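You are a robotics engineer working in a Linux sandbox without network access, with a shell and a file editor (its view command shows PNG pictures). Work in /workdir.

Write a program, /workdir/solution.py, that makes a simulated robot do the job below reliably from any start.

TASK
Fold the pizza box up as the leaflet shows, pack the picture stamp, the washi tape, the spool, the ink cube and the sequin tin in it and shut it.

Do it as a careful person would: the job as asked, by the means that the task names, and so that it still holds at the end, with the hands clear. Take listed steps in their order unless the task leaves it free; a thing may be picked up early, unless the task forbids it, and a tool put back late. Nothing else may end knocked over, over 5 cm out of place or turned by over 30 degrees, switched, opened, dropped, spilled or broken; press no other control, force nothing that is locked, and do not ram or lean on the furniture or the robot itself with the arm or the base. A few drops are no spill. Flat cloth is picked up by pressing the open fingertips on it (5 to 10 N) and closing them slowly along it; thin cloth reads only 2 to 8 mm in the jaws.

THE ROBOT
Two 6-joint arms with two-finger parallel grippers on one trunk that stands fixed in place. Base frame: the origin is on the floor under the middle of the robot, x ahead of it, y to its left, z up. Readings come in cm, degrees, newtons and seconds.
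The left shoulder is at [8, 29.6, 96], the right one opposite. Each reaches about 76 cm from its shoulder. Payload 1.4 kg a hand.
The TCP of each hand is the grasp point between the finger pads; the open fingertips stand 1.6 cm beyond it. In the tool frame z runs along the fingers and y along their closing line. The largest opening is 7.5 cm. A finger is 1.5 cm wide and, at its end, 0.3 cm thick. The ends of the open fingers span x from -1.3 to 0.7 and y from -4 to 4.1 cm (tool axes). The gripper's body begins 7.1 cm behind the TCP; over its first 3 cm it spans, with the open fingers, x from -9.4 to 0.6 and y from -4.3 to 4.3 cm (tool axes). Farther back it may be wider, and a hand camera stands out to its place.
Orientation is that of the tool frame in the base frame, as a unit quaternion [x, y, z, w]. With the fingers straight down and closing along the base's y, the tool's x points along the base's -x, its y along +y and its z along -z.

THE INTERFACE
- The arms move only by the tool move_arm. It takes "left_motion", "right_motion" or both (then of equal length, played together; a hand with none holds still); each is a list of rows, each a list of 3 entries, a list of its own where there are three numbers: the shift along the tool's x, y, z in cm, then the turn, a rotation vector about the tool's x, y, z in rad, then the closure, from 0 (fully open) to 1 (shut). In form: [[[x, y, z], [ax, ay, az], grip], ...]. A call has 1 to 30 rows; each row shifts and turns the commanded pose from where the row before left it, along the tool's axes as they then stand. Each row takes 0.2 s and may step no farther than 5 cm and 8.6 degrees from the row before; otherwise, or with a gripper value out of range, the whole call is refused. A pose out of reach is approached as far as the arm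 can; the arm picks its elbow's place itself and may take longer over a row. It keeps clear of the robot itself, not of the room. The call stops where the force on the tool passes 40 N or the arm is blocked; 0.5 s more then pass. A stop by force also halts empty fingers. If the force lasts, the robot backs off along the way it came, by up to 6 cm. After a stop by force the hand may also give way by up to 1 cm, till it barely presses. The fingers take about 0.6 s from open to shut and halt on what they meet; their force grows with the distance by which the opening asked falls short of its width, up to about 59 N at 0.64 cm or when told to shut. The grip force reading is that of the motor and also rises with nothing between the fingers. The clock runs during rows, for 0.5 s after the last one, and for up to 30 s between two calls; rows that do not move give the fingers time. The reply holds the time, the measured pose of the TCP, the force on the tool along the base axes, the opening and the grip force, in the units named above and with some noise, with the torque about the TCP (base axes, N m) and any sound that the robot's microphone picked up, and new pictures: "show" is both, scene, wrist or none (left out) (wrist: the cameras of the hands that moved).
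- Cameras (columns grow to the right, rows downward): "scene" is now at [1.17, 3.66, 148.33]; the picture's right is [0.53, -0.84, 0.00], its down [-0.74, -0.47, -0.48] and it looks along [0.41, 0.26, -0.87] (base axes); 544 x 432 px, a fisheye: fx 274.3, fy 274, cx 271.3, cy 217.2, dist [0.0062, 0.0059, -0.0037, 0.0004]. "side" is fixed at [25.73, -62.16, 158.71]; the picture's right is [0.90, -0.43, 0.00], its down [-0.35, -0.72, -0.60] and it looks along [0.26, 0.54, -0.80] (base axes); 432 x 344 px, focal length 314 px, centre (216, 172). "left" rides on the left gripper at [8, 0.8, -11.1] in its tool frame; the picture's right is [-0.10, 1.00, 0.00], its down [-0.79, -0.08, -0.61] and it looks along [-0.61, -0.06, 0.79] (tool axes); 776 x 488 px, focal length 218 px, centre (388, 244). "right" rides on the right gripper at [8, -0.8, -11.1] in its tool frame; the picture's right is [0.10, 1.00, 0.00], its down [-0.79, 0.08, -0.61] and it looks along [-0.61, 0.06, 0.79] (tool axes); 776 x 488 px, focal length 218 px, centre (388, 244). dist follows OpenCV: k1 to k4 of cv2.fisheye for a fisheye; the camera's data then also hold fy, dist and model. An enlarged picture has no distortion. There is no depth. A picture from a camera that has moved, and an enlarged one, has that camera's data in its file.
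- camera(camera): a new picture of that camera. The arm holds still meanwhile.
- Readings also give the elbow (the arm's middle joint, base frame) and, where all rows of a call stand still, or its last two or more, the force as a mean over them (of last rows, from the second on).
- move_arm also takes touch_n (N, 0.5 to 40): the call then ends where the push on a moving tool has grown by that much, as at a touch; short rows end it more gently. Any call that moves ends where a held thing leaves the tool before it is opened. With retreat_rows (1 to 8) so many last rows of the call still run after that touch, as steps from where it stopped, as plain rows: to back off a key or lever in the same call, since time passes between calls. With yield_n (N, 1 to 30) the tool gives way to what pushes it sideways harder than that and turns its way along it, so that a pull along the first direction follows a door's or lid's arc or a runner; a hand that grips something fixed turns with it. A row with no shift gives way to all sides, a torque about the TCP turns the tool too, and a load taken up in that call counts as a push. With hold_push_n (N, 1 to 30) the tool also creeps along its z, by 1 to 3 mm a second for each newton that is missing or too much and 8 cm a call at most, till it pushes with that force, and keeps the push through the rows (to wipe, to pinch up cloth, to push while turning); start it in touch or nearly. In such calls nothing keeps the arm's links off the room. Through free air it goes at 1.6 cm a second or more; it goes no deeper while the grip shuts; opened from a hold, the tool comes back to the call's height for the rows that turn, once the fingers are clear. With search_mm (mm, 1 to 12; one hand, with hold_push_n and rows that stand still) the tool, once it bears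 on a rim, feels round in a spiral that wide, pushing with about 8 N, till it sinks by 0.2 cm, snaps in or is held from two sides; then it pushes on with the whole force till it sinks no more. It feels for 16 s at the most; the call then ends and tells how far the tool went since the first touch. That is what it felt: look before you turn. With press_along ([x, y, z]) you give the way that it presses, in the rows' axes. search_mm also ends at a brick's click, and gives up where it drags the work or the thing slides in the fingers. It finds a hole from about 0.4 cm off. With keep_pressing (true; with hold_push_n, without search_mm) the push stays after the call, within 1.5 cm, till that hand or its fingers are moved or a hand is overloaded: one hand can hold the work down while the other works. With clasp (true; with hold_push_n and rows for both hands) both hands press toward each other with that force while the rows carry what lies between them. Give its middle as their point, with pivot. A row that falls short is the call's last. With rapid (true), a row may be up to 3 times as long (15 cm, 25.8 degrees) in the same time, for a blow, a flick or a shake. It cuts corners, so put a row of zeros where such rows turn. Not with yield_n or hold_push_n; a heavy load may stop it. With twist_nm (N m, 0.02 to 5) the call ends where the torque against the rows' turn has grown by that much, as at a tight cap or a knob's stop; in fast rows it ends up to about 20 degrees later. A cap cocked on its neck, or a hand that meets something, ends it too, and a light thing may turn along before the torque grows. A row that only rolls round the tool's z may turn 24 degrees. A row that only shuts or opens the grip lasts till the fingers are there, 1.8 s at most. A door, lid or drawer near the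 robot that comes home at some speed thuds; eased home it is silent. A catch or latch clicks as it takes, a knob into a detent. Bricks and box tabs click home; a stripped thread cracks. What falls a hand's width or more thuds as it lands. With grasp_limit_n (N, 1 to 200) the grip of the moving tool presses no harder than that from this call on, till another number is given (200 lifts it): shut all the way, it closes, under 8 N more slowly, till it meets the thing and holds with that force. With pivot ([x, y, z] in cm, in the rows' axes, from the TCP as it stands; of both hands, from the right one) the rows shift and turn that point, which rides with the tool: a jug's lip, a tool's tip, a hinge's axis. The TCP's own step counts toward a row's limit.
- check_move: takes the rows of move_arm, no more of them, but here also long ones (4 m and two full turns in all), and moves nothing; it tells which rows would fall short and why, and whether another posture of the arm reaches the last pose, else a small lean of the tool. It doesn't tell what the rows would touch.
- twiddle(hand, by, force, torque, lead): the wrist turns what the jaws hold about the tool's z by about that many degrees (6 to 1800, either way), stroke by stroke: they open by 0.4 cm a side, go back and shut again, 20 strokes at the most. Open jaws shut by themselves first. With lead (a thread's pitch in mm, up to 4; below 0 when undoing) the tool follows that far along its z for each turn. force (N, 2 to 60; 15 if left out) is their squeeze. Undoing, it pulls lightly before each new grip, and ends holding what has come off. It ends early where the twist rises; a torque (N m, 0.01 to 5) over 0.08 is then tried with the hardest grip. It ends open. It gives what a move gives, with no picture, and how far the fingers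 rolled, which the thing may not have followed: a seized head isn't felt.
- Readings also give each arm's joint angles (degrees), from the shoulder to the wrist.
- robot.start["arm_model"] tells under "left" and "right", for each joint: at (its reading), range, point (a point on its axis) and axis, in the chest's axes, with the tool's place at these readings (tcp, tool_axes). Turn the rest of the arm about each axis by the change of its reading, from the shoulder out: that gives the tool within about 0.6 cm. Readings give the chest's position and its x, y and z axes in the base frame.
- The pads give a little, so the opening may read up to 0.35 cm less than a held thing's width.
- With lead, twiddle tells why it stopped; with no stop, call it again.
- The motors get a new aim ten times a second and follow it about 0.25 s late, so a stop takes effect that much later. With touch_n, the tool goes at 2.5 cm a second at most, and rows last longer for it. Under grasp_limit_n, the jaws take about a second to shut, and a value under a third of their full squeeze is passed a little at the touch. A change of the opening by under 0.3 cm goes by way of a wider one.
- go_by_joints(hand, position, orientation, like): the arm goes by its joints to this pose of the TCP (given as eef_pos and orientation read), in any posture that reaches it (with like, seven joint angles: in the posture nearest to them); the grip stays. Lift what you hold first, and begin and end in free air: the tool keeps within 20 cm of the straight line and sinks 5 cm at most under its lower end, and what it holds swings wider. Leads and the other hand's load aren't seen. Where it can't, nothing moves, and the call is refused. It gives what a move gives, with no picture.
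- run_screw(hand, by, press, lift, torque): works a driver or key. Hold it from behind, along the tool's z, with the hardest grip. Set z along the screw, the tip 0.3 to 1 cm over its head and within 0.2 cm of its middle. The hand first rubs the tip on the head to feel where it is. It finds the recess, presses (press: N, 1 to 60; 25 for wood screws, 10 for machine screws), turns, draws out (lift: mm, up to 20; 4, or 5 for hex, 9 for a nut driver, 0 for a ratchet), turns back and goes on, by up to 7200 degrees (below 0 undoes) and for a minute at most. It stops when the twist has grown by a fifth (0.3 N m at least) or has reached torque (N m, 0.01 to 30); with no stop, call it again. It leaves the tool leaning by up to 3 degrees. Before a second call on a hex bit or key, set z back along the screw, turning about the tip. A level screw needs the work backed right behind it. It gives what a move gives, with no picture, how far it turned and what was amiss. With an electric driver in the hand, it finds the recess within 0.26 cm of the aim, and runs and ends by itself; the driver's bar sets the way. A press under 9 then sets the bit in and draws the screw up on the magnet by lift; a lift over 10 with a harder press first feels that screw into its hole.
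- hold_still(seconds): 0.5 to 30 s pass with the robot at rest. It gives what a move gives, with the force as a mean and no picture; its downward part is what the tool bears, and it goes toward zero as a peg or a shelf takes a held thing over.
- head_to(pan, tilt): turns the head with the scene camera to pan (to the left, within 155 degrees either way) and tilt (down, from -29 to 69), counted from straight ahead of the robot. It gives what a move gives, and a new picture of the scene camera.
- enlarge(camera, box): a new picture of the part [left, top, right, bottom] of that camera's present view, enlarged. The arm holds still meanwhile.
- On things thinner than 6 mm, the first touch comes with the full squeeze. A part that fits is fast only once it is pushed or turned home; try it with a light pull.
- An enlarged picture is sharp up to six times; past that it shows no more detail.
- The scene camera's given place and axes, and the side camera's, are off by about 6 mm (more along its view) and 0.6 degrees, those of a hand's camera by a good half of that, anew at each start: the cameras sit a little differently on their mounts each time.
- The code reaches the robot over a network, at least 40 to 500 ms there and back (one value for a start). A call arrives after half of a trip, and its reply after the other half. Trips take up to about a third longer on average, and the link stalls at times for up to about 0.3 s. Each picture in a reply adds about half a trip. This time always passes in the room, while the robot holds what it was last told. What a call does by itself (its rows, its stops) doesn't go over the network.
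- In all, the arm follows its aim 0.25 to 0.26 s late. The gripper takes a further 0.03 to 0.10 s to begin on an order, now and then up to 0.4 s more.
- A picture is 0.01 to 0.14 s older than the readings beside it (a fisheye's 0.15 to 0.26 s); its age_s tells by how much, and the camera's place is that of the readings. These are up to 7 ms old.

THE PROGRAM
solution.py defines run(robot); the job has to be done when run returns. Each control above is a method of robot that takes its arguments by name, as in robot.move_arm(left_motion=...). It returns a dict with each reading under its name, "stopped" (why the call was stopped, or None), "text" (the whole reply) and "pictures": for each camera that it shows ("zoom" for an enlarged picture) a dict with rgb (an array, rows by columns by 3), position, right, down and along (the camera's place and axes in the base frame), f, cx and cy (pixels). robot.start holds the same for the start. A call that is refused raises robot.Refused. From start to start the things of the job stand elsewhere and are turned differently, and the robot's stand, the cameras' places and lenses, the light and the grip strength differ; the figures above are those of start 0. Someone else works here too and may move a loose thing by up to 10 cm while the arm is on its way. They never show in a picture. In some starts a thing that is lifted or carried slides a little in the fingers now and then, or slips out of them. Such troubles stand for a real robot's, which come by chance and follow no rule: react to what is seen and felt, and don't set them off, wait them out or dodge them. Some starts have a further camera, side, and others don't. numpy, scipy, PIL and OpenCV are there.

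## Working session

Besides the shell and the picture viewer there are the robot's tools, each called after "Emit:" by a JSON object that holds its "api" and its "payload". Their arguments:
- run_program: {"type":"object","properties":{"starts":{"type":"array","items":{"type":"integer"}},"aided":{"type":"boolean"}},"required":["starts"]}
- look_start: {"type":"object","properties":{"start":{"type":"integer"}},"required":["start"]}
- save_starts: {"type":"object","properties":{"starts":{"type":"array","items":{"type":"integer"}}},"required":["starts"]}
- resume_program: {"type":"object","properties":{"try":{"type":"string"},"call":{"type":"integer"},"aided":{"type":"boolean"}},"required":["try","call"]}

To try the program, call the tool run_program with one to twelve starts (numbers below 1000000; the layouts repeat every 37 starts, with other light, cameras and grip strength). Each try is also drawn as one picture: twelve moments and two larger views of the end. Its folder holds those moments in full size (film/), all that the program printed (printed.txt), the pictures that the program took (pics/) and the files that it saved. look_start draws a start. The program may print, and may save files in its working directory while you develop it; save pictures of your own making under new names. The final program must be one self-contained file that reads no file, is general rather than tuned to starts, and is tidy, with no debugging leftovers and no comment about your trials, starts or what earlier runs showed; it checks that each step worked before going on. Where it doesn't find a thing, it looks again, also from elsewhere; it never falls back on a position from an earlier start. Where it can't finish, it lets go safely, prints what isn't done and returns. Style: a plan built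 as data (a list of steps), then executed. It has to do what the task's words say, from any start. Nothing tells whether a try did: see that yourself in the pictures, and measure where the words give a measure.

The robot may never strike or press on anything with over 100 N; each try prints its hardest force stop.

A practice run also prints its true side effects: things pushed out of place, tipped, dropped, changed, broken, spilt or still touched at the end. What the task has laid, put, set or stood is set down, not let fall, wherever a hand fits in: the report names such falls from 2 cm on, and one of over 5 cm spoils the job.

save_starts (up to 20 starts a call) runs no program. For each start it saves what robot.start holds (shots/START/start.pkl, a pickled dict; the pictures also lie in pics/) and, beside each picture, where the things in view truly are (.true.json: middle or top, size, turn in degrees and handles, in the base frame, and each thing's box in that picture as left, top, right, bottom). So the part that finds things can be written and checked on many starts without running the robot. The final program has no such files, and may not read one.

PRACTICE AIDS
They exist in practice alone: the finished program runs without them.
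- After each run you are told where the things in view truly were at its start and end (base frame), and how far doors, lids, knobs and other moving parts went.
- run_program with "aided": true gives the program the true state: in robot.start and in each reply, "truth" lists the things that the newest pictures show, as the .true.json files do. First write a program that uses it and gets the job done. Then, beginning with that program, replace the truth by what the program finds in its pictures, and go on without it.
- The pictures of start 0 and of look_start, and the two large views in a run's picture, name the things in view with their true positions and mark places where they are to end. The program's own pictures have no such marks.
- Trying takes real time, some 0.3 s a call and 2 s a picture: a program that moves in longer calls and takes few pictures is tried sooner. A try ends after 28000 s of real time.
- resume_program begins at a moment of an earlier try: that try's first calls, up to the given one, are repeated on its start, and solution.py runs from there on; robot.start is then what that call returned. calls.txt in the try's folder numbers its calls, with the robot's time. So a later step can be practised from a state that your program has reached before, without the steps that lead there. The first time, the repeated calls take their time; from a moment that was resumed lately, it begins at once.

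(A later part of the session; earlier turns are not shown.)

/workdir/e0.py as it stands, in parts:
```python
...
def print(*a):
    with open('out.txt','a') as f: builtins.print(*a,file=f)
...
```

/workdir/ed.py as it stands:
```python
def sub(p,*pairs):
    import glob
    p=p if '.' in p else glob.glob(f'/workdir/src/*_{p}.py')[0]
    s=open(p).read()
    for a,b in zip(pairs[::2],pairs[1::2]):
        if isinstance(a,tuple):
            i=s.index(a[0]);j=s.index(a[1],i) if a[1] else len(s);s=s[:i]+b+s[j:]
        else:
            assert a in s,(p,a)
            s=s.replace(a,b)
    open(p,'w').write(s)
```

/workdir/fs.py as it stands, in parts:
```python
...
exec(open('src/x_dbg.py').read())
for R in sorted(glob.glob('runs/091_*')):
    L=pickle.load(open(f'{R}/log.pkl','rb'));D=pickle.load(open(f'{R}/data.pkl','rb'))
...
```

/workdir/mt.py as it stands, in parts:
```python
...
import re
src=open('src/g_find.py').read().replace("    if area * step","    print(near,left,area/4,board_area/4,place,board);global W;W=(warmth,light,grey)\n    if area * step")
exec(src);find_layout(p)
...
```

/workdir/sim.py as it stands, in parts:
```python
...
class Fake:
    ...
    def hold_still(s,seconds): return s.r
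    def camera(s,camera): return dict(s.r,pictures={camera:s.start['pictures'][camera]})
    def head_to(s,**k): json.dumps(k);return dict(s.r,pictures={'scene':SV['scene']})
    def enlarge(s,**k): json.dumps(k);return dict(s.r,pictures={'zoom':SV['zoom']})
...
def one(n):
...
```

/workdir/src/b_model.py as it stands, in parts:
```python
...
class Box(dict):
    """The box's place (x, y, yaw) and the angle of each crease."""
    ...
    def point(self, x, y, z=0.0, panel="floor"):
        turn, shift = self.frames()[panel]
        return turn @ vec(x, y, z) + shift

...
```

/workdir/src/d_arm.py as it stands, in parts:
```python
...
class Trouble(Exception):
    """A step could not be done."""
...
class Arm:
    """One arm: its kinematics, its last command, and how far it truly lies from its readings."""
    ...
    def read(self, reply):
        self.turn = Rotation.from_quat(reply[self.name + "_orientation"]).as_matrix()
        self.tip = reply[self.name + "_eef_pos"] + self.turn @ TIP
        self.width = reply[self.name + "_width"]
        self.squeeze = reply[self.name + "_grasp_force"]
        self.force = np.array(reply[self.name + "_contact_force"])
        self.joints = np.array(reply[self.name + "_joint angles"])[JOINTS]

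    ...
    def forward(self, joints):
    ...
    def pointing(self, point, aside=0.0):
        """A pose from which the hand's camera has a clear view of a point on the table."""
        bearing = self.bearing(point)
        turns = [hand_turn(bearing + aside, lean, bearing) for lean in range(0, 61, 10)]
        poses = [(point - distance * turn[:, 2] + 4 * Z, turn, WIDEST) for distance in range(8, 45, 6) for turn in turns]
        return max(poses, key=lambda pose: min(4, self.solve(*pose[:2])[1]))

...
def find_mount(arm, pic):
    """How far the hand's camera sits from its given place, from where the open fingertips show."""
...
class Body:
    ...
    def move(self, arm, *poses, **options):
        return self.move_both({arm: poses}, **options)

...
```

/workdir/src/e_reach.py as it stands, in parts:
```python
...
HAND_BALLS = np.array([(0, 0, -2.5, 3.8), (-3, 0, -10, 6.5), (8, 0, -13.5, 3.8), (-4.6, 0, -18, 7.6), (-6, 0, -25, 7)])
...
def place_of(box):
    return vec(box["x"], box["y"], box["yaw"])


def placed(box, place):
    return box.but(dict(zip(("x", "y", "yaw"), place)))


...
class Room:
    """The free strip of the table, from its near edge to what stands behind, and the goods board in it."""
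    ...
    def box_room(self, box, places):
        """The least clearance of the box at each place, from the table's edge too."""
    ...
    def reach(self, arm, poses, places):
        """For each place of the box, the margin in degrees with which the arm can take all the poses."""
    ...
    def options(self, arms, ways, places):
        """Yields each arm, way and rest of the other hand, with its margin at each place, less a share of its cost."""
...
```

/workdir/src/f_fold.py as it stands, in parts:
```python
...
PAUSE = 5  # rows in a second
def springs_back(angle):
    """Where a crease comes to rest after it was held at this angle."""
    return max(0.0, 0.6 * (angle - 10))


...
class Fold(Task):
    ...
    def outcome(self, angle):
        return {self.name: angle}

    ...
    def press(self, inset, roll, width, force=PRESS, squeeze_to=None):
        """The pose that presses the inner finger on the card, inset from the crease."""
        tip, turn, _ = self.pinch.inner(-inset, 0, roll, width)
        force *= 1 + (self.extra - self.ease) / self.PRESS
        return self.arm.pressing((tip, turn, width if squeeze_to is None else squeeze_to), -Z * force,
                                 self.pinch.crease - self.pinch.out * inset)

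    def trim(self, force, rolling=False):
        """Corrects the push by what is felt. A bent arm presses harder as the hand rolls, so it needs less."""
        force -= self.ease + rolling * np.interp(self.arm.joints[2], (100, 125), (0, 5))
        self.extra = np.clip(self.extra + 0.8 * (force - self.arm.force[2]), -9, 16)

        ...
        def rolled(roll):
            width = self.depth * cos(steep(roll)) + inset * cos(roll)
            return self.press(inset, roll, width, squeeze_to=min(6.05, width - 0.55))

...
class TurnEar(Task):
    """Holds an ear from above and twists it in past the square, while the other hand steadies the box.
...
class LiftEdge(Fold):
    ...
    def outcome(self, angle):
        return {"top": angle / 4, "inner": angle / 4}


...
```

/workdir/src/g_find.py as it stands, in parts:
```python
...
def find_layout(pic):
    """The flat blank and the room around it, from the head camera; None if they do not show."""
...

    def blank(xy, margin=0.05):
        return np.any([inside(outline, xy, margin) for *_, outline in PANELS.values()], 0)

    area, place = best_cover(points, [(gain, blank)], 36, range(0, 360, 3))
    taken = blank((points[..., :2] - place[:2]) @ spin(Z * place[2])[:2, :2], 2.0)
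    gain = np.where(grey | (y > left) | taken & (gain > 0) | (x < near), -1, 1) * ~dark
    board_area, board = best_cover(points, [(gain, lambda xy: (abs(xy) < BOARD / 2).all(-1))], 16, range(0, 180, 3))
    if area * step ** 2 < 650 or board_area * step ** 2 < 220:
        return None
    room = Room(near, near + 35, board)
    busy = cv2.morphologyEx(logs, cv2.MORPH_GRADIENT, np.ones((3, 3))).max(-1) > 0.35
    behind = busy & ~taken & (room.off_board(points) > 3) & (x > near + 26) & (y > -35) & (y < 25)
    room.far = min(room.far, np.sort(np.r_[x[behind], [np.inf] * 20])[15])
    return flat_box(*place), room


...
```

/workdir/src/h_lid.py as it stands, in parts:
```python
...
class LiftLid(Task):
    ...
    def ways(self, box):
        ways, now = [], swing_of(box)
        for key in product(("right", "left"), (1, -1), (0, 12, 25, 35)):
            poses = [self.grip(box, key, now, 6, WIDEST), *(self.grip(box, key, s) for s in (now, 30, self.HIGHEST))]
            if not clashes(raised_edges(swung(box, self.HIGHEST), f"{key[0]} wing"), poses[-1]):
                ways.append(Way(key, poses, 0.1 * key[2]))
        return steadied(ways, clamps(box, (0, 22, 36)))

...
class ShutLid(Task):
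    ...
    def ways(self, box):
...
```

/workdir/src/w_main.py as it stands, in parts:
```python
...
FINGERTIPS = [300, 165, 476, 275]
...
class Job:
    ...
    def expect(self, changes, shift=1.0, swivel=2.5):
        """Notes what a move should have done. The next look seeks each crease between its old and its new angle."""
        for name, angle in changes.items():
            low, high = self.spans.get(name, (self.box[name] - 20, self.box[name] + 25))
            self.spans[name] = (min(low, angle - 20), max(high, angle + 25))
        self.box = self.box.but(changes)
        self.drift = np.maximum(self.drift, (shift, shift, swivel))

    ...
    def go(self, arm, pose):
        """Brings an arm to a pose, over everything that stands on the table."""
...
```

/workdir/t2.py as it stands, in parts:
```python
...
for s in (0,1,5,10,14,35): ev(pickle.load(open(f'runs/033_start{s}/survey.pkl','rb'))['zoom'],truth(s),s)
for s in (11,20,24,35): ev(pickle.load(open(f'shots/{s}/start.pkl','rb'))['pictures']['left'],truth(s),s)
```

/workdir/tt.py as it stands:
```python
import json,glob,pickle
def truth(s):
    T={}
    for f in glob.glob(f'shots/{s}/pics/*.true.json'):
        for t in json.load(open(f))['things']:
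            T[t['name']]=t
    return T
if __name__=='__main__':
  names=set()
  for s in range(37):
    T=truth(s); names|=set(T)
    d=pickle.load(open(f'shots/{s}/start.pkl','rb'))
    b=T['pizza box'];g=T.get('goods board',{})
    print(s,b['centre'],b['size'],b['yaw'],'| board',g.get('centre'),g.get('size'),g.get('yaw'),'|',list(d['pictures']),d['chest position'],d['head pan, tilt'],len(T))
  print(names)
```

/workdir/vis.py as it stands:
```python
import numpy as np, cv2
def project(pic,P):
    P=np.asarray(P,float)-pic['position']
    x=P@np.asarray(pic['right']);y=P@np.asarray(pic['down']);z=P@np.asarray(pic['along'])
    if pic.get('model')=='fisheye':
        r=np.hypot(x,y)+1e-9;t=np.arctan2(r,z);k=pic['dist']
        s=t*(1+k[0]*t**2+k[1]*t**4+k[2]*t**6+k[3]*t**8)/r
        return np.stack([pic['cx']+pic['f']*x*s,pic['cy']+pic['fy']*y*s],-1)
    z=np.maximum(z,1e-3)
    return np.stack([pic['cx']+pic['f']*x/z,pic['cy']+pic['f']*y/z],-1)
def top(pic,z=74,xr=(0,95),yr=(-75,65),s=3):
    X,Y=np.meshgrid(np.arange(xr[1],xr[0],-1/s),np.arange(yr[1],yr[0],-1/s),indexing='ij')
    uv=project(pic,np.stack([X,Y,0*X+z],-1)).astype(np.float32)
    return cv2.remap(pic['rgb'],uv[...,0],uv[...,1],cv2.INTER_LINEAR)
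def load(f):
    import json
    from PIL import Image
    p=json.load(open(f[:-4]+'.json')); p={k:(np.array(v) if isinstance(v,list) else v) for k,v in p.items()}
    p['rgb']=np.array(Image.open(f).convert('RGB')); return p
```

Emit:
{"api": "save_starts", "payload": {"starts": [100,101,102,103,104,105,106,107,108,109,110,111,112,113,114,115,116,117,118,119]}}

```text
shots/100: start.pkl, pics/000_scene.true.json, pics/000_right.true.json, pics/000_left.true.json, pics/000_side.true.json
shots/101: start.pkl, pics/000_scene.true.json, pics/000_right.true.json, pics/000_left.true.json, pics/000_side.true.json
shots/102: start.pkl, pics/000_scene.true.json, pics/000_right.true.json, pics/000_left.true.json, pics/000_side.true.json
shots/103: start.pkl, pics/000_scene.true.json, pics/000_right.true.json, pics/000_left.true.json, pics/000_side.true.json
shots/104: start.pkl, pics/000_scene.true.json, pics/000_right.true.json, pics/000_left.true.json, pics/000_side.true.json
shots/105: start.pkl, pics/000_scene.true.json, pics/000_right.true.json, pics/000_left.true.json, pics/000_side.true.json
shots/106: start.pkl, pics/000_scene.true.json, pics/000_right.true.json, pics/000_left.true.json, pics/000_side.true.json
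shots/107: start.pkl, pics/000_scene.true.json, pics/000_right.true.json, pics/000_left.true.json, pics/000_side.true.json
shots/108: start.pkl, pics/000_scene.true.json, pics/000_right.true.json, pics/000_left.true.json, pics/000_side.true.json
shots/109: start.pkl, pics/000_scene.true.json, pics/000_right.true.json, pics/000_left.true.json, pics/000_side.true.json
shots/110: start.pkl, pics/000_scene.true.json, pics/000_right.true.json, pics/000_left.true.json, pics/000_side.true.json
shots/111: start.pkl, pics/000_scene.true.json, pics/000_right.true.json, pics/000_left.true.json, pics/000_side.true.json
shots/112: start.pkl, pics/000_scene.true.json, pics/000_right.true.json, pics/000_left.true.json, pics/000_side.true.json
shots/113: start.pkl, pics/000_scene.true.json, pics/000_right.true.json, pics/000_left.true.json, pics/000_side.true.json
shots/114: start.pkl, pics/000_scene.true.json, pics/000_right.true.json, pics/000_left.true.json, pics/000_side.true.json
shots/115: start.pkl, pics/000_scene.true.json, pics/000_right.true.json, pics/000_left.true.json, pics/000_side.true.json
shots/116: start.pkl, pics/000_scene.true.json, pics/000_right.true.json, pics/000_left.true.json, pics/000_side.true.json
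shots/117: start.pkl, pics/000_scene.true.json, pics/000_right.true.json, pics/000_left.true.json, pics/000_side.true.json
shots/118: start.pkl, pics/000_scene.true.json, pics/000_right.true.json, pics/000_left.true.json, pics/000_side.true.json
shots/119: start.pkl, pics/000_scene.true.json, pics/000_right.true.json, pics/000_left.true.json, pics/000_side.true.json
```

```bash
cd /workdir; cat > p.py <<'EOF'
from ed import sub
sub('fold', '''        move(*[self.press(inset, roll, arm.width, 27, tight) for roll in (-1, 1, 3)],
             *[self.press(inset, 25, arm.width - 0.5, 27, tight)] * 2 * PAUSE, swing=2)
''', '''        width = arm.width
        for rolls in ((-1, 1, 3, 9), (17,), (25,) * PAUSE):
            move(*[self.press(inset, roll, width - 0.02 * roll, 27, tight) for roll in rolls], swing=2)
            self.trim(24)
''', '''        move(*map(rolled, (3, 10, 20)), *[rolled(roll)] * (1 if slides else 3 * PAUSE), swing=2.5)
''', '''        for rolls in ((3, 8), (14,), (20,)):
            move(*map(rolled, rolls), swing=2.5)
            self.trim(self.PRESS + 1)
        move(*[rolled(roll)] * (1 if slides else 3 * PAUSE), swing=2.5)
''', "    attempts = 12\n", "    attempts = 18\n", "self.ease = min(9, self.ease + 3)", "self.ease = min(6, self.ease + 3)",
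"            job.expect(self.outcome(max(angle, springs_back(reached))))\n", "            job.expect(self.outcome(max(angle, springs_back(reached))))\n            self.ease = max(0, self.ease - 1)\n")
sub('main', ('            for aside in (0, 25, -25, 50, -50):', '            else:\n                raise Trouble(f"the {arm.name} camera'), '''            pics = []
            for aside in (20, 0, -20, 45, -45):
                self.go(arm, arm.pointing(self.box.point(0, 4), aside))
                pics.append(self.robot.enlarge(camera=arm.name, box=FINGERTIPS)["pictures"]["zoom"])
                arm.mount = find_mount(arm, pics) if len(pics) > 2 else None
                if arm.mount is not None:
                    break
''')
sub('arm', ('def find_mount', '    scale = pic'), '''def find_mount(arm, pics):
    """How far the hand's camera sits from its given place, from where the open fingertips stay dark in all pictures."""
    pic = pics[-1]
    grey = np.max([cv2.GaussianBlur(one["rgb"].max(2), (0, 0), 1.2) for one in pics], 0)
''')
sub('find', "    grey = (abs(warmth) < 0.17)", "    warmth *= 0.55 / np.clip(np.percentile(warmth[middle], 90), 0.2, 0.6)\n    grey = (abs(warmth) < 0.2)")
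EOF
python3 p.py; cat > tl2.py <<'EOF'
from dev import *
src=open('src/g_find.py').read().replace("    if area * step","    global W;W=(near,left,round(area/4),round(board_area/4))\n    if area * step").replace("    warmth *= ","    global LV;LV=np.percentile(warmth[middle], 90)\n    warmth *= ")
exec(src)
out=[]
for R in sorted(glob.glob('runs/091_*')):
    P=pickle.load(open(f'{R}/pics.pkl','rb'))[0];p=P['pic'];p['rgb']=cv2.imdecode(p['rgb'],1);f=find_layout(p)
    out.append(f"{R[14:]}:{LV:.2f} {W[0]:.0f} {f and f[1].far:.0f} {W[2]} {W[3]}")
for s in range(100,120):
    p=pickle.load(open(f'shots/{s}/start.pkl','rb'))['pictures']['scene'];f=find_layout(p)
    out.append(f"{s}:{LV:.2f} {W[0]:.0f} {W[2]} {W[3]}")
print(' | '.join(out))
EOF
python3 tl2.py; cat sim.py | head -60
```

```text
0:0.51 34 68 1093 382 | 1:0.48 34 68 1062 356 | 10:0.52 34 69 1103 379 | 11:0.46 20 54 1014 380 | 12:0.43 28 64 1048 370 | 2:0.46 29 64 1178 382 | 3:0.45 19 54 1069 384 | 4:0.51 28 63 1167 364 | 5:0.47 39 74 1036 378 | 6:0.52 24 58 1132 384 | 7:0.49 34 70 1126 379 | 9:0.51 33 68 1057 376 | 100:0.53 30 983 313 | 101:0.51 24 790 343 | 102:0.51 11 1035 366 | 103:0.50 10 792 293 | 104:0.53 24 399 378 | 105:0.52 24 881 335 | 106:0.45 24 154 149 | 107:0.52 24 921 405 | 108:0.46 10 1050 380 | 109:0.51 20 1075 386 | 110:0.51 29 655 364 | 111:0.51 34 544 382 | 112:0.42 10 458 369 | 113:0.48 29 674 385 | 114:0.41 20 856 380 | 115:0.53 29 696 325 | 116:0.45 39 342 380 | 117:0.53 23 371 365 | 118:0.50 33 277 369 | 119:0.53 24 800 380
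from dev import *
import dev,sys
from multiprocessing import Pool
cv2.setNumThreads(1)
G=vars(dev)
exec(open('src/x_dbg.py').read(),G);exec(open('e0.py').read(),G)
exec('def tboard'+open('e0_old.py').read().split('def tboard')[1].split('def calib')[0])
NEAR=[33,33,28,18,28,38,23,33,23,33,33,18,28,28,23,28,33,33,28,28,18,23,28,33,23,33,28,23,18,28,23,23,23,23,18,18,28]
SV=pickle.load(open('runs/033_start14/survey.pkl','rb'))
class Fake:
    class Refused(Exception): pass
    def __init__(s,n):
        s.start=pickle.load(open(f'shots/{n}/start.pkl','rb'));s.start['truth']=list(truth(n).values())
        s.arms={a:Arm(a,s.start) for a in('left','right')};s.r=dict(s.start,stopped=None,text='');s.clock=0;s.bad=0;s.held=0
    def move_arm(s,**k):
        json.dumps(k);r=s.r=dict(s.r)
        for n,a in s.arms.items():
            rows=k.get(n+'_motion')
            if not rows: continue
            p=np.array(r[n+'_eef_pos']);R=Rotation.from_quat(r[n+'_orientation']).as_matrix();worst=99
            for sh,tu,g in rows:
                assert np.linalg.norm(sh)<=5.0 and np.degrees(np.linalg.norm(tu))<=8.6,(sh,tu)
                p=p+R@sh;R=R@spin(np.degrees(tu));j,m=a.solve(p+R@TIP,R)
                if m<worst: worst=m;w=(p.round(0),j.round(0))
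            if worst<-14 and V: print('   margin',n,worst.round(0),*w)
            s.bad+=worst<-14
            r[n+'_eef_pos']=p;r[n+'_orientation']=Rotation.from_matrix(R).as_quat();r[n+'_width']=max(7.5*(1-g),s.held)
            if m>-50: r[n+'_joint angles']=np.insert(j,2,0)
        s.clock+=.2*len(rows or [0]*len(k.get('left_motion',[])))+.8
        return r
    def hold_still(s,seconds): return s.r
    def camera(s,camera): return dict(s.r,pictures={camera:s.start['pictures'][camera]})
    def head_to(s,**k): json.dumps(k);return dict(s.r,pictures={'scene':SV['scene']})
    def enlarge(s,**k): json.dumps(k);return dict(s.r,pictures={'zoom':SV['zoom']})
SMOKE=sys.argv[1:]==['smoke']
def look(job,arm,stay=0): job.robot.r.clock+=.5
_look=Job.look;Job.look=look
_seat=RollIn.seat
def seat(s,body,*a): body.clicks=2;_seat(s,body,*a)
RollIn.seat=seat
_at=Pack.attempt
def at(s,job,arm,key):
    if V: print(s.name,arm.name,key)
    job.robot.r.held=s.width(key[0]);_at(s,job,arm,key);job.robot.r.held=0
Pack.attempt=at
V=len(sys.argv)==2;G['print']=print
Body.note=G['_note']
def one(n):
    out=[];t=time.time();T=truth(n)
    if not V: G['print']=lambda *a:out.append(' '.join(map(str,a)))
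    def survey(job):
        job.box=truebox(n);job.room=Room(NEAR[n]+.5,NEAR[n]+35.5,tboard(T))
        for a in job.body.arms: a.mount=np.zeros(3)
    def spot(s,*a):
        b=s.job.room.board;q,dy={'picture stamp':((-3.4,0),6),'washi tape':((-3.7,9.2),0),'spool':((3.8,4.5),0),'ink cube':((3.9,-5),-9),'sequin tin':((-3.4,-9.3),0)}[s.name]
        return s.job.goods.setdefault(s.name,(spin(Z*b[2])@vec(*q,0)+vec(*b[:2],BOARD_TOP),b[2]+dy))
    Job.survey=survey;Pack.spot=spot
    f=Fake(n);G['_run'](G['Counted'](f))
    print(n,f'cpu {time.time()-t:.0f} clock {f.clock:.0f} bad {f.bad}',''.join('|' if o[:4]=='done' else o[6]+('p' if 'press' in o else 'c') if o[:5]=='shift' else '' if o[:4]=='room' else ' '+o[11:50] for o in out),flush=True)
if SMOKE:
```

```bash
cd /workdir; cat > t7.py <<'EOF'
from dev import *
import sys
for s in sys.argv[1:]:
    D=pickle.load(open(f'runs/091_start{s}/data.pkl','rb'));d=D[-1]
    st=pickle.load(open(f'shots/{s}/start.pkl','rb'));arms=[Arm(a,st) for a in('left','right')]
    for a in arms: a.error=d['both'][a.name]
    box=Box(d['box']);room=Room(0,0,0);vars(room).update(d['room']);o=placed(box,(0,0,0));here=place_of(box)
    t=TurnEar('left front ear',82,157);W=t.ways(o)
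    print(s,here.round(),round(box['left front ear']),room.near,room.far,room.board,[(w.key,len(w.rests)) for w in W],[a.error.round(1) for a in arms])
    moves=np.array(list(product(range(-22,23,2),range(-36,37,3),range(-110,111,10))),float)
    for lim in (1.5,-50):
        P=here+moves[room.box_room(o,here+moves)>lim]
        res={}
        for m,arm,way,rest in room.options(arms,W,P):
            k=(arm.name,way.key)
            if m.max()>res.get(k,(-99,))[0]: res[k]=(m.max().round(1),P[m.argmax()].round(),rest.key[1:])
        print('  ',lim,res)
        print('   alone',{(a.name,w.key):room.reach(a,w.poses,P).max().round(1) for a in arms for w in W})
EOF
python3 t7.py 0 9 10; grep shift runs/091_start{0,9,10,1,4,7,3,11}/out.txt | cut -c10-110 | head -40
```

```text
0 [ 43. -16. 182.] -23 33.5 68.5 [ 51.5  18.  117. ] [(0, 209), (1, 206)] [array([-0. , -0.5,  0.4, -1.8, -2. ,  0.1]), array([-0.3,  0.5,  0. ,  1.7,  0.1,  0.8])]
   1.5 {('right', 1): (np.float64(-3.8), array([ 47., -31., 182.]), (5.8, -18, 150, 43))}
   alone {('left', 0): np.float64(-60.0), ('left', 1): np.float64(-3.3), ('right', 0): np.float64(-39.1), ('right', 1): np.float64(24.8)}
   -50 {('left', 1): (np.float64(34.1), array([ 41.,  20., 212.]), (0, 27, 150, 36)), ('right', 0): (np.float64(17.1), array([ 31., -13.,  72.]), (5.8, -18, 210, 43)), ('right', 1): (np.float64(6.2), array([ 37., -46., 172.]), (5.8, -18, 150, 43))}
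   alone {('left', 0): np.float64(-5.1), ('left', 1): np.float64(34.7), ('right', 0): np.float64(35.6), ('right', 1): np.float64(37.6)}
9 [ 44. -29. 188.] -14 33.0 68.0 [ 48.5  21.5 156. ] [(0, 209), (1, 206)] [array([-0.1,  0.4,  0.1, -1. , -1.9, -2.3]), array([-0.1,  0. ,  0.1, -3.9,  2. ,  0.2])]
   1.5 {('right', 1): (np.float64(-0.1), array([ 42., -32., 178.]), (5.8, -18, 120, 43))}
   alone {('left', 0): np.float64(-44.4), ('left', 1): np.float64(0.3), ('right', 0): np.float64(-39.8), ('right', 1): np.float64(34.7)}
   -50 {('left', 0): (np.float64(8.9), array([ 48.,  -5., 298.]), (5.8, -18, 150, 43)), ('left', 1): (np.float64(22.8), array([ 32.,  -8., 178.]), (-4, 27, 210, 0)), ('right', 0): (np.float64(14.2), array([ 30., -14.,  78.]), (5.8, -18, 210, 43)), ('right', 1): (np.float64(12.6), array([ 32., -47., 158.]), (5.8, -18, 150, 43))}
   alone {('left', 0): np.float64(8.9), ('left', 1): np.float64(26.4), ('right', 0): np.float64(37.1), ('right', 1): np.float64(41.7)}
10 [ 43. -29. 194.] -14 34.0 69.0 [ 54.    7.5 102. ] [(0, 209), (1, 206)] [array([-0.5, -0.2,  0.2, -2.3,  0.6,  4.9]), array([-0.1, -0.1,  0.2, -0.5,  1.5, -0.9])]
   1.5 {('right', 1): (np.float64(2.3), array([ 47., -32., 174.]), (5.8, -18, 120, 43))}
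   alone {('left', 0): np.float64(-60.0), ('left', 1): np.float64(-60.0), ('right', 0): np.float64(-40.1), ('right', 1): np.float64(39.1)}
   -50 {('left', 0): (np.float64(10.2), array([ 47.,  -5., 304.]), (5.8, -18, 150, 43)), ('left', 1): (np.float64(20.4), array([ 33.,   1., 194.]), (4, 27, 240, 0)), ('right', 0): (np.float64(11.8), array([ 25.,   7., 114.]), (5.8, -18, 180, 43)), ('right', 1): (np.float64(13.9), array([ 35., -47., 164.]), (5.8, -18, 150, 43))}
   alone {('left', 0): np.float64(10.2), ('left', 1): np.float64(21.1), ('right', 0): np.float64(26.7), ('right', 1): np.float64(40.5)}
start0/out.txt:shift right ('right side', 0, -1, 0, 0) [ 54. -15. 155.] [ 44. -15. 185.]
start9/out.txt:shift right ('press', 0, 0, 120, 0) [ 50. -20. 167.] [ 46. -20. 167.]
start9/out.txt:shift right ('right side', 0, -1, 0, 0) [ 46. -20. 170.] [ 44. -29. 190.]
start10/out.txt:shift right ('press', 0, 0, 90, 0) [ 53. -29. 173.] [ 45. -26. 173.]
start10/out.txt:shift right ('press', 0, 0, 90, 0) [ 47. -27. 176.] [ 45. -27. 176.]
start10/out.txt:shift right ('right side', 0, 1, 0, 0) [ 43. -29. 180.] [ 45. -29. 200.]
start1/out.txt:shift right ('press', 0, 0, 60, 0) [ 53. -23. 359.] [ 43. -23. 359.]
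start1/out.txt:shift right ('right side', 0, -1, 0, 0) [ 42. -23. 351.] [ 46. -32. 391.]
start1/out.txt:shift right ('left side', 0, 1, 0, 0) [ 47. -33. 391.] [ 43. -27. 381.]
start1/out.txt:shift right ('left side', 0, 1, 25, 0) [ 46. -27. 379.] [ 52.   0. 469.]
start1/out.txt:shift left ('right side', 0, -1, 0, 0) [ 49.   3. 473.] [ 43.   3. 513.]
start1/out.txt:shift left ('right side', 0, 1, 0, 0) [ 43.   4. 509.] [ 43.   4. 529.]
start4/out.txt:shift right ('right side', 0, -1, 0, 0) [ 45. -15. 176.] [ 43. -15. 176.]
start4/out.txt:shift right ('right side', 0, -1, 0, 0) [ 42. -15. 177.] [ 40. -12. 197.]
start4/out.txt:shift right ('right side', 0, 1, 0, 0) [ 42. -10. 200.] [ 40. -13. 200.]
start4/out.txt:shift right ('right side', 0, -1, 0, 0) [ 40. -12. 196.] [ 40. -12. 186.]
start7/out.txt:shift right ('press', 0, 0, 120, 0) [ 52.  -9. 156.] [ 50.  -9. 156.]
start7/out.txt:shift right ('right side', 0, -1, 0, 0) [ 51.  -9. 158.] [ 45.  -3. 198.]
start7/out.txt:shift right ('right side', 0, 1, 0, 0) [ 47.  -5. 201.] [ 43. -11. 191.]
start3/out.txt:shift left ('right side', 0, 1, 0, 0) [ 33.  -1. 161.] [ 35.  -1. 181.]
start3/out.txt:shift left ('right side', 0, 1, 0, 0) [ 33.  -3. 178.] [ 39.   3. 178.]
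start11/out.txt:shift right ('right side', 0, -1, 0, 0) [ 38. -33. 144.] [ 38.  -9. 184.]
start11/out.txt:shift left ('right side', 0, 1, 0, 0) [ 38.  -9. 181.] [ 38. -12. 181.]
start11/out.txt:shift right ('right side', 0, -1, 0, 0) [ 41.  -9. 190.] [ 35.  -9. 190.]
```

```bash
cd /workdir; cat > t8.py <<'EOF'
from dev import *
st=pickle.load(open('shots/2/start.pkl','rb'));arms=[Arm(a,st) for a in('left','right')]
print(arms[0].wrist.round(1),np.abs(arms[0].links).round(1))
rows=[]
for f in sorted(glob.glob('runs/*/log.pkl')):
    try: L=pickle.load(open(f,'rb'))
    except Exception: continue
    for i,x in enumerate(L):
        r=x[0] if isinstance(x,tuple) else x
        if not isinstance(r,dict) or 'left_eef_pos' not in r: continue
        if np.linalg.norm(np.subtract(r['left_eef_pos'],r['right_eef_pos']))>40: continue
        B=[]
        for a in arms:
            a.read(r);P=a.forward(a.joints)[2]
            B.append(np.vstack([a.tip+HAND_BALLS[:,:3]@a.turn.T,[P[3]+s*(P[2]-P[3]) for s in(0,.33,.66,1)]]))
        rad=np.r_[HAND_BALLS[:,3],5,5,5,5]
        G=np.linalg.norm(B[0][:,None]-B[1],axis=-1)-rad[:,None]-rad
        H=G.copy();H[:5,:5]=99
        rows.append(('other arm' in r['text'],round(G[:5,:5].min(),1),divmod(int(G[:5,:5].argmin()),5),round(H.min(),1),divmod(int(H.argmin()),9),f[5:-8],i))
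seen=set()
for r in [r for r in rows if r[0]]+sorted([r for r in rows if not r[0]],key=lambda r:r[1])[:150]+sorted([r for r in rows if not r[0]],key=lambda r:r[3])[:100]:
    if (r[0],r[5]) not in seen: seen.add((r[0],r[5]));print(*r)
EOF
python3 t8.py
```

```text
[ -4.4   0.  -18.2] [ 4.6 26.4 25.2  7.4]
True -0.1 (3, 3) 2.4 (5, 4) 025_start20 2
True -3.3 (3, 2) 2.1 (5, 2) 036_start14 111
True -3.4 (3, 4) -0.4 (3, 5) 063_start8 0
True -1.0 (3, 0) 4.7 (5, 2) 070_start8 57
True 1.5 (3, 0) 5.6 (5, 2) 075_start8 54
True 1.5 (3, 0) 5.6 (5, 2) 076_start8 0
True 7.3 (1, 1) 1.9 (7, 4) 091_start2 167
False -6.1 (1, 2) -3.3 (4, 6) 036_start14 124
False -1.5 (1, 1) 8.9 (3, 5) 091_start10 175
False -1.4 (0, 0) 15.0 (1, 5) 084_start8 29
False -0.4 (1, 0) 3.5 (5, 2) 072_start8 23
False -0.1 (3, 3) 2.9 (5, 3) 091_start2 145
False -0.0 (3, 2) 5.8 (5, 2) 080_start14 110
False -0.0 (1, 1) 10.0 (3, 5) 091_start0 168
False 0.1 (4, 4) 3.4 (4, 5) 039_start8 10
False 0.3 (1, 1) 9.8 (5, 2) 091_start4 192
False 0.4 (3, 3) 3.8 (5, 3) 078_start14 71
False 0.4 (3, 2) 5.3 (5, 2) 078_start8 143
False 0.5 (4, 3) 3.9 (5, 3) 050_start8 19
False 0.5 (1, 0) 4.1 (5, 2) 073_start8 12
False 0.6 (3, 3) 4.5 (5, 4) 080_start27 85
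False 0.6 (3, 2) 6.3 (5, 2) 091_start11 153
False 0.8 (4, 3) 4.1 (5, 3) 049_start8 17
False 0.9 (3, 2) 6.4 (5, 2) 054_start8 34
False 0.9 (3, 2) 6.3 (5, 2) 091_start3 117
False 1.1 (3, 2) 6.3 (5, 2) 080_start8 110
False 1.2 (3, 3) 5.1 (5, 4) 091_start7 105
False 1.4 (4, 4) 4.1 (5, 4) 040_start8 5
False 1.5 (3, 0) 5.8 (5, 2) 075_start8 53
```

```bash
cd /workdir && ls && wc -l src/* && cat src/e_reach.py
```

```text
__pycache__
c_fit_078.py
data.pkl
dev.py
dv.py
e.py
e0.py
e0_old.py
e1.py
e1_027.py
e_019.py
e_024.py
e_roll.py
e_straddle.py
ed.py
ev.py
f2.py
f_fold_036.py
fl.py
fp.py
fs.py
gl.py
kin.py
lb.py
lg.py
lib0.py
log.pkl
lr.sh
mk.sh
mont.py
mt.py
o1
o2
p.py
pics
rs.py
runs
shots
sim.py
simall.txt
solution.py
src
start0
t1.py
t2.py
t3.py
t4.py
t5.py
t6.py
t7.py
t8.py
tl.py
tl2.py
tt.py
v.py
vis.py
    84 src/a_geom.py
   130 src/b_model.py
   169 src/c_fit.py
   223 src/d_arm.py
   241 src/e_reach.py
   448 src/f_fold.py
   127 src/g_find.py
   139 src/g_pack.py
   208 src/h_lid.py
   262 src/w_main.py
    23 src/x_dbg.py
  2054 total
# What can be reached, and where the box has to stand for it.

HAND_CORNERS = np.array([(x, s * y, -h) for x, y, h in ((0, 0.5, 0), (-9.7, 5, 8.2), (0.6, 6, 7.5), (10, 3, 12),
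                                                        (-4.5, 4, 22)) for s in (1, -1)], float)

HAND_BALLS = np.array([(0, 0, -2.5, 3.8), (-3, 0, -10, 6.5), (8, 0, -13.5, 3.8), (-4.6, 0, -18, 7.6), (-6, 0, -25, 7)])

# One way to do a task: its settings, its poses for a box at the origin, the ways in which the other hand may
# steady the box meanwhile (None if it need not), and the arms that may take it.
Way = namedtuple("Way", "key poses cost rests arms", defaults=[None, ("left", "right")])


def hand_gap(poses, other):
    """The least gap between a hand at any of the poses and the other hand."""
    balls = np.array([tip + HAND_BALLS[:, :3] @ turn.T for tip, turn, _ in (other, *poses)])
    radii = HAND_BALLS[:, 3]
    return (np.linalg.norm(balls[1:, :, None] - balls[0], axis=-1) - radii[:, None] - radii).min()


def clashes(points, pose, margin=0.0):
    """How many of the points lie in the hand."""
    tip, turn, width = pose
    x, y, z = ((points - tip) @ turn).T
    y, h = abs(y), -z
    beyond_pad = y - width / 2
    finger = [h, 8.7 - h, x + 0.9 + 0.87 * h, 0.9 - x, beyond_pad, 0.6 + 0.27 * h - beyond_pad]
    palm = [h - 8, 21 - h, x + 10, 1.5 - x, 5.2 - y]
    camera = [h - 11.3, 17 - h, x, 10.7 - x, 3.5 - y]
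    return int(np.any([np.min(part, 0) > -margin for part in (finger, palm, camera)], 0).sum())


def raised_edges(box, *but):
    points = box.carry(MARK_AT, MARK_PANEL)
    return points[(points[:, 2] > TABLE + 1) & ~np.isin(MARK_PANEL, [NAMES.index(name) for name in but])]


def place_of(box):
    return vec(box["x"], box["y"], box["yaw"])


def placed(box, place):
    return box.but(dict(zip(("x", "y", "yaw"), place)))


def spread(places, points):
    """The turn of each place, and the points as they lie for a box at each place."""
    turns = Rotation.from_rotvec(np.radians(places[:, 2:]) * Z).as_matrix()
    return turns, points @ turns.transpose(0, 2, 1) + (places * (1, 1, 0))[:, None]


class Room:
    """The free strip of the table, from its near edge to what stands behind, and the goods board in it."""

    def __init__(self, near, far, board):
        self.near, self.far, self.board = near, far, board

    def off_board(self, points):
        x, y, yaw = self.board
        return (abs(((points - (x, y, 0)) @ spin(Z * yaw))[..., :2]) - BOARD / 2).max(-1)

    def bare(self, points):
        """Whether nothing but the table and the box can show at these points."""
        return (points[..., 0] > self.near + 2) & (self.off_board(points) > 2)

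    def box_room(self, box, places):
        """The least clearance of the box at each place, from the table's edge too."""
        corners = np.vstack([np.c_[PANELS[name][3], np.zeros(len(PANELS[name][3]))] @ turn.T + shift
                             for name, (turn, shift) in box.frames().items()])
        _, points = spread(places, np.vstack([(0, 0, 0), (0, 6, 0), corners, box.carry(MARK_AT, MARK_PANEL)[::8]]))
        x, y = points[..., 0], points[..., 1]
        return np.min([x[:, :2].min(1) - self.near - 5, self.far - x.max(1), x.min(1) - 15, 68 - abs(y).max(1),
                       self.off_board(points).min(1)], 0)

    def reach(self, arm, poses, places):
        """For each place of the box, the margin in degrees with which the arm can take all the poses."""
        tips, turns, widths = (np.array(column) for column in zip(*poses))
        spins, at = spread(places, tips)
        margin = arm.solve(*arm.as_read(at, spins[:, None] @ turns))[1].min(1)
        good = margin > -5
        if good.any():
            hands = HAND_CORNERS * (1 + widths[:, None, None] * (HAND_CORNERS[:, 2:] == 0))
            corners = (tips[:, None] + hands @ turns.transpose(0, 2, 1)).reshape(-1, 3)
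            height = corners[:, 2] - TABLE
            points = spread(places[good], corners)[1]
            room = np.minimum(self.far + 0.3 * height - points[..., 0], np.maximum(self.off_board(points), height - 4))
            on_table = np.where(tips[:, 2] < TABLE + 3.2, at[good, :, 0] - self.near + 2, np.inf)
            margin[good] = np.min([margin[good], 8 * room.min(1), 8 * on_table.min(1)], 0)
        return margin

    def options(self, arms, ways, places):
        """Yields each arm, way and rest of the other hand, with its margin at each place, less a share of its cost."""
        known = {}
        for (arm, other), way in product((arms, arms[::-1]), ways):
            if arm.name not in way.arms:
                continue
            margin = self.reach(arm, way.poses, places) - way.cost / 3
            if way.rests is None:
                yield margin, arm, way, None
            for rest in way.rests if way.rests and (margin > 0).any() else ():
                if (other, rest.key) not in known:
                    known[other, rest.key] = self.reach(other, rest.poses, places) - rest.cost / 3
                between = heading(way.poses[0][0] - rest.poses[0][0]) + places[:, 2]
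                uncrossed = 68 - abs(wrap(between - heading(arm.pivots[0] - other.pivots[0])))
                yield np.minimum(np.minimum(margin, known[other, rest.key]), uncrossed), arm, way, rest

    def best_reach(self, arms, ways, places):
        best = np.full(len(places), -60.0)
        for margin, *_ in self.options(arms, ways, places):
            best = np.maximum(best, margin)
        return best

    def choose(self, arms, ways, place, resting=None):
        """The arm, way and rest that suit best where the box stands; None if none will do."""
        def effort(arm, way):
            if resting and resting[:2] == (arm, way.key):
                return -3
            spins, tips = spread(place[None], way.poses[0][0][None])
            journey = abs(arm.solve(tips[0, 0], spins[0] @ way.poses[0][1])[0] - arm.joints).sum()
            return 0.7 * way.cost + np.nan_to_num(journey) ** 0.5 / 2

        scored = [(min(margin[0], 9) - effort(arm, way) - (effort(arms[arm is arms[0]], rest) if rest else 0),
                   arm, way, rest) for margin, arm, way, rest in self.options(arms, ways, place[None]) if margin[0] > 0]
        return max(scored, key=lambda option: option[0])[1:] if scored else None

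    def drawing(self, arm, box, poses):
        """The best straight row of places, from where the box stands, at which the arm takes one pose after the other."""
        moves = np.array(list(product(range(-20, 21, 2), range(-24, 25, 2), range(-48, 49, 6))), float)
        rows = place_of(box) + np.linspace(0, 1, len(poses))[:, None, None] * moves
        origin = placed(box, (0, 0, 0))
        margin = np.min([np.minimum(self.reach(arm, [pose], places), 3 * self.box_room(origin, places))
                         for pose, places in zip(poses[2:], rows[2:])], 0)
        return rows[:, np.argmax(np.minimum(margin, 8) - 0.1 * np.linalg.norm(moves * (1, 1, 0.4), axis=1))]

    def better_place(self, arms, box, wanted, needed, later):
        """A place that suits one of the wanted lists of ways, and many others; with the arm and hold to get there."""
        here, origin = place_of(box), placed(box, (0, 0, 0))
        moves = np.array(list(product(range(-22, 23, 2), range(-36, 37, 3), range(-110, 111, 10))), float)
        moves = moves[self.box_room(origin, here + moves) > 1.5]
        if needed:
            moves = moves[self.best_reach(arms, needed, here + moves) > 4]
        margins = np.array([self.best_reach(arms, ways, here + moves) for ways in wanted])
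        moves, margins = moves[margins.max(0) > 3], margins[:, margins.max(0) > 3]
        if not len(moves):
            return None
        worth = margins.max(0).clip(0, 12) + margins.clip(0, 9).sum(0)
        worth -= 0.15 * np.hypot(*moves[:, :2].T) + 0.08 * abs(moves[:, 2])
        served = margins.min(0) > 3
        for ways in later:
            worth += served * 0.6 * self.best_reach(arms, ways, here + moves).clip(0, 9)
        shares = np.linspace(0, 1, 5)
        least = min(0.5, self.box_room(origin, here[None])[0] - 0.5)
        free = np.all([self.box_room(origin, here + share * moves) > least for share in np.linspace(0, 1, 9)], 0)
        order = np.argsort(-worth[free])[:400]
        order = np.union1d(order, np.flatnonzero(moves[free, 2] == 0))
        moves, worth = moves[free][order], worth[free][order]
        options = []
        for way, arm in product(holds(origin) if len(moves) else [], arms):
            if self.reach(arm, way.poses, here[None])[0] > 2:
                margin = np.min([self.reach(arm, way.poses, here + share * moves) for share in shares], 0)
                able = (margin > 2) & ((way.key[0] != "press") | (moves[:, 2] == 0))
                total = np.where(able, worth + 0.3 * margin.clip(0, 10) - 0.3 * way.cost, -np.inf)
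                if able.any():
                    options.append((total.max(), arm, way, here + moves[total.argmax()]))
        return max(options, key=lambda option: option[0])[1:] if options else None


class Pinch:
    """Poses of a hand whose jaws close across a crease that lies on the table.

    Places are given outward from the crease and up from the card; a roll lifts the outer finger.
    """

    def __init__(self, box, name, station, flip, pitch, roll):
        _, at, out, _ = PANELS[name]
        self.roll = roll
        self.out = box.way(*out)
        self.along = np.cross(Z, self.out)
        self.crease = box.point(at[0], at[1], CARD + 0.6 * abs(sin(pitch))) + self.along * station
        self.upright = hand_turn(heading(self.out) + 90 * flip) @ spin(-Y * pitch)

    def inner(self, x, z, roll=0.0, width=WIDEST):
        """The pose with the inner fingertip at this place."""
        turn = spin(-self.along * roll)
        tip = self.crease + self.out * x + Z * (z + 0.3 * max(0, sin(roll))) + turn @ self.out * width / 2
        return tip, turn @ self.upright, width

    def outer(self, x, z, roll=0.0, width=WIDEST):
        return self.inner(x - width * cos(roll), z - width * sin(roll), roll, width)

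    def middle(self, x, z, roll=0.0, width=WIDEST):
        return self.inner(x - width / 2 * cos(roll), z - width / 2 * sin(roll), roll, width)

    def place(self, point):
        return (point - self.crease) @ self.out, point[2] - TABLE - CARD


def pinch_ways(box, name, stations, poses, but, pitches=(0, 15, 28), rolls=(0,)):
    """The ways to work across a crease; poses(pinch) are those that count, and the panels in but may be touched."""
    edges, ways = raised_edges(box, *but), []
    for key in product(stations, (1, -1), pitches, rolls):
        taken = poses(Pinch(box, name, *key))
        cost = 0.5 * abs(key[0]) + 0.1 * (key[2] + abs(key[3]))
        ways.append(Way(key, taken, cost + max(clashes(edges, pose) for pose in taken)))
    return ways


def presses(box, spots, width=5.0, leans=(0, 22, 36), changes=()):
    """The ways to press a flat panel to the table, clear of the panels through all changes. Poses: over it, on it."""
    edges, ways = np.vstack([raised_edges(box.but(change)) for change in ({}, *changes)]), []
    for (x, y), yaw, lean in product(spots, range(0, 360, 30), leans):
        poses = [(box.point(x, y, z + 0.6 * sin(lean)), hand_turn(yaw, lean, yaw), width) for z in (7, CARD)]
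        if not clashes(edges, poses[1], 0.7):
            ways.append(Way(("press", x, y, yaw, lean), poses, 0.1 * lean + 0.2 * abs(x)))
    return ways


def clamps(box, pitches):
    """The ways to hold the box by an upright wall. Poses: over it, on it."""
    ways = []
    for name in ("right side", "left side", "front"):
        angle, middle = box[name], 0.33 * (name == "front")
        if 70 < angle < 100 and (name != "front" or box["top"] > 85):
            def poses(pinch):
                return [pinch.middle(r * cos(angle) - middle, r * sin(angle), angle - 90, 3.4) for r in (7.5, 3.2)]
            ways += [way._replace(key=(name, *way.key))
                     for way in pinch_ways(box, name, (-3, 0, 3), poses, (name, "top", "inner"), pitches)]
    return ways


def steadied(ways, rests, until=None):
    """The ways, each with those rests of the other hand that keep clear of its poses, up to the given one."""
    return [way._replace(rests=[rest for rest in rests if hand_gap(way.poses[:until], rest.poses[1]) > 0.5])
            for way in ways]


def holds(box):
    """The ways to move the box: to press on a flat panel and slide it, or to carry it by a wall."""
    slides = presses(box, ((0, 0), (0, 22), (5, 0), (-5, 0)), 2.0, (0, 25)) if box["top"] < 45 else []
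    return [way._replace(cost=way.cost + 6) for way in slides] + clamps(box, (0, 25))
```

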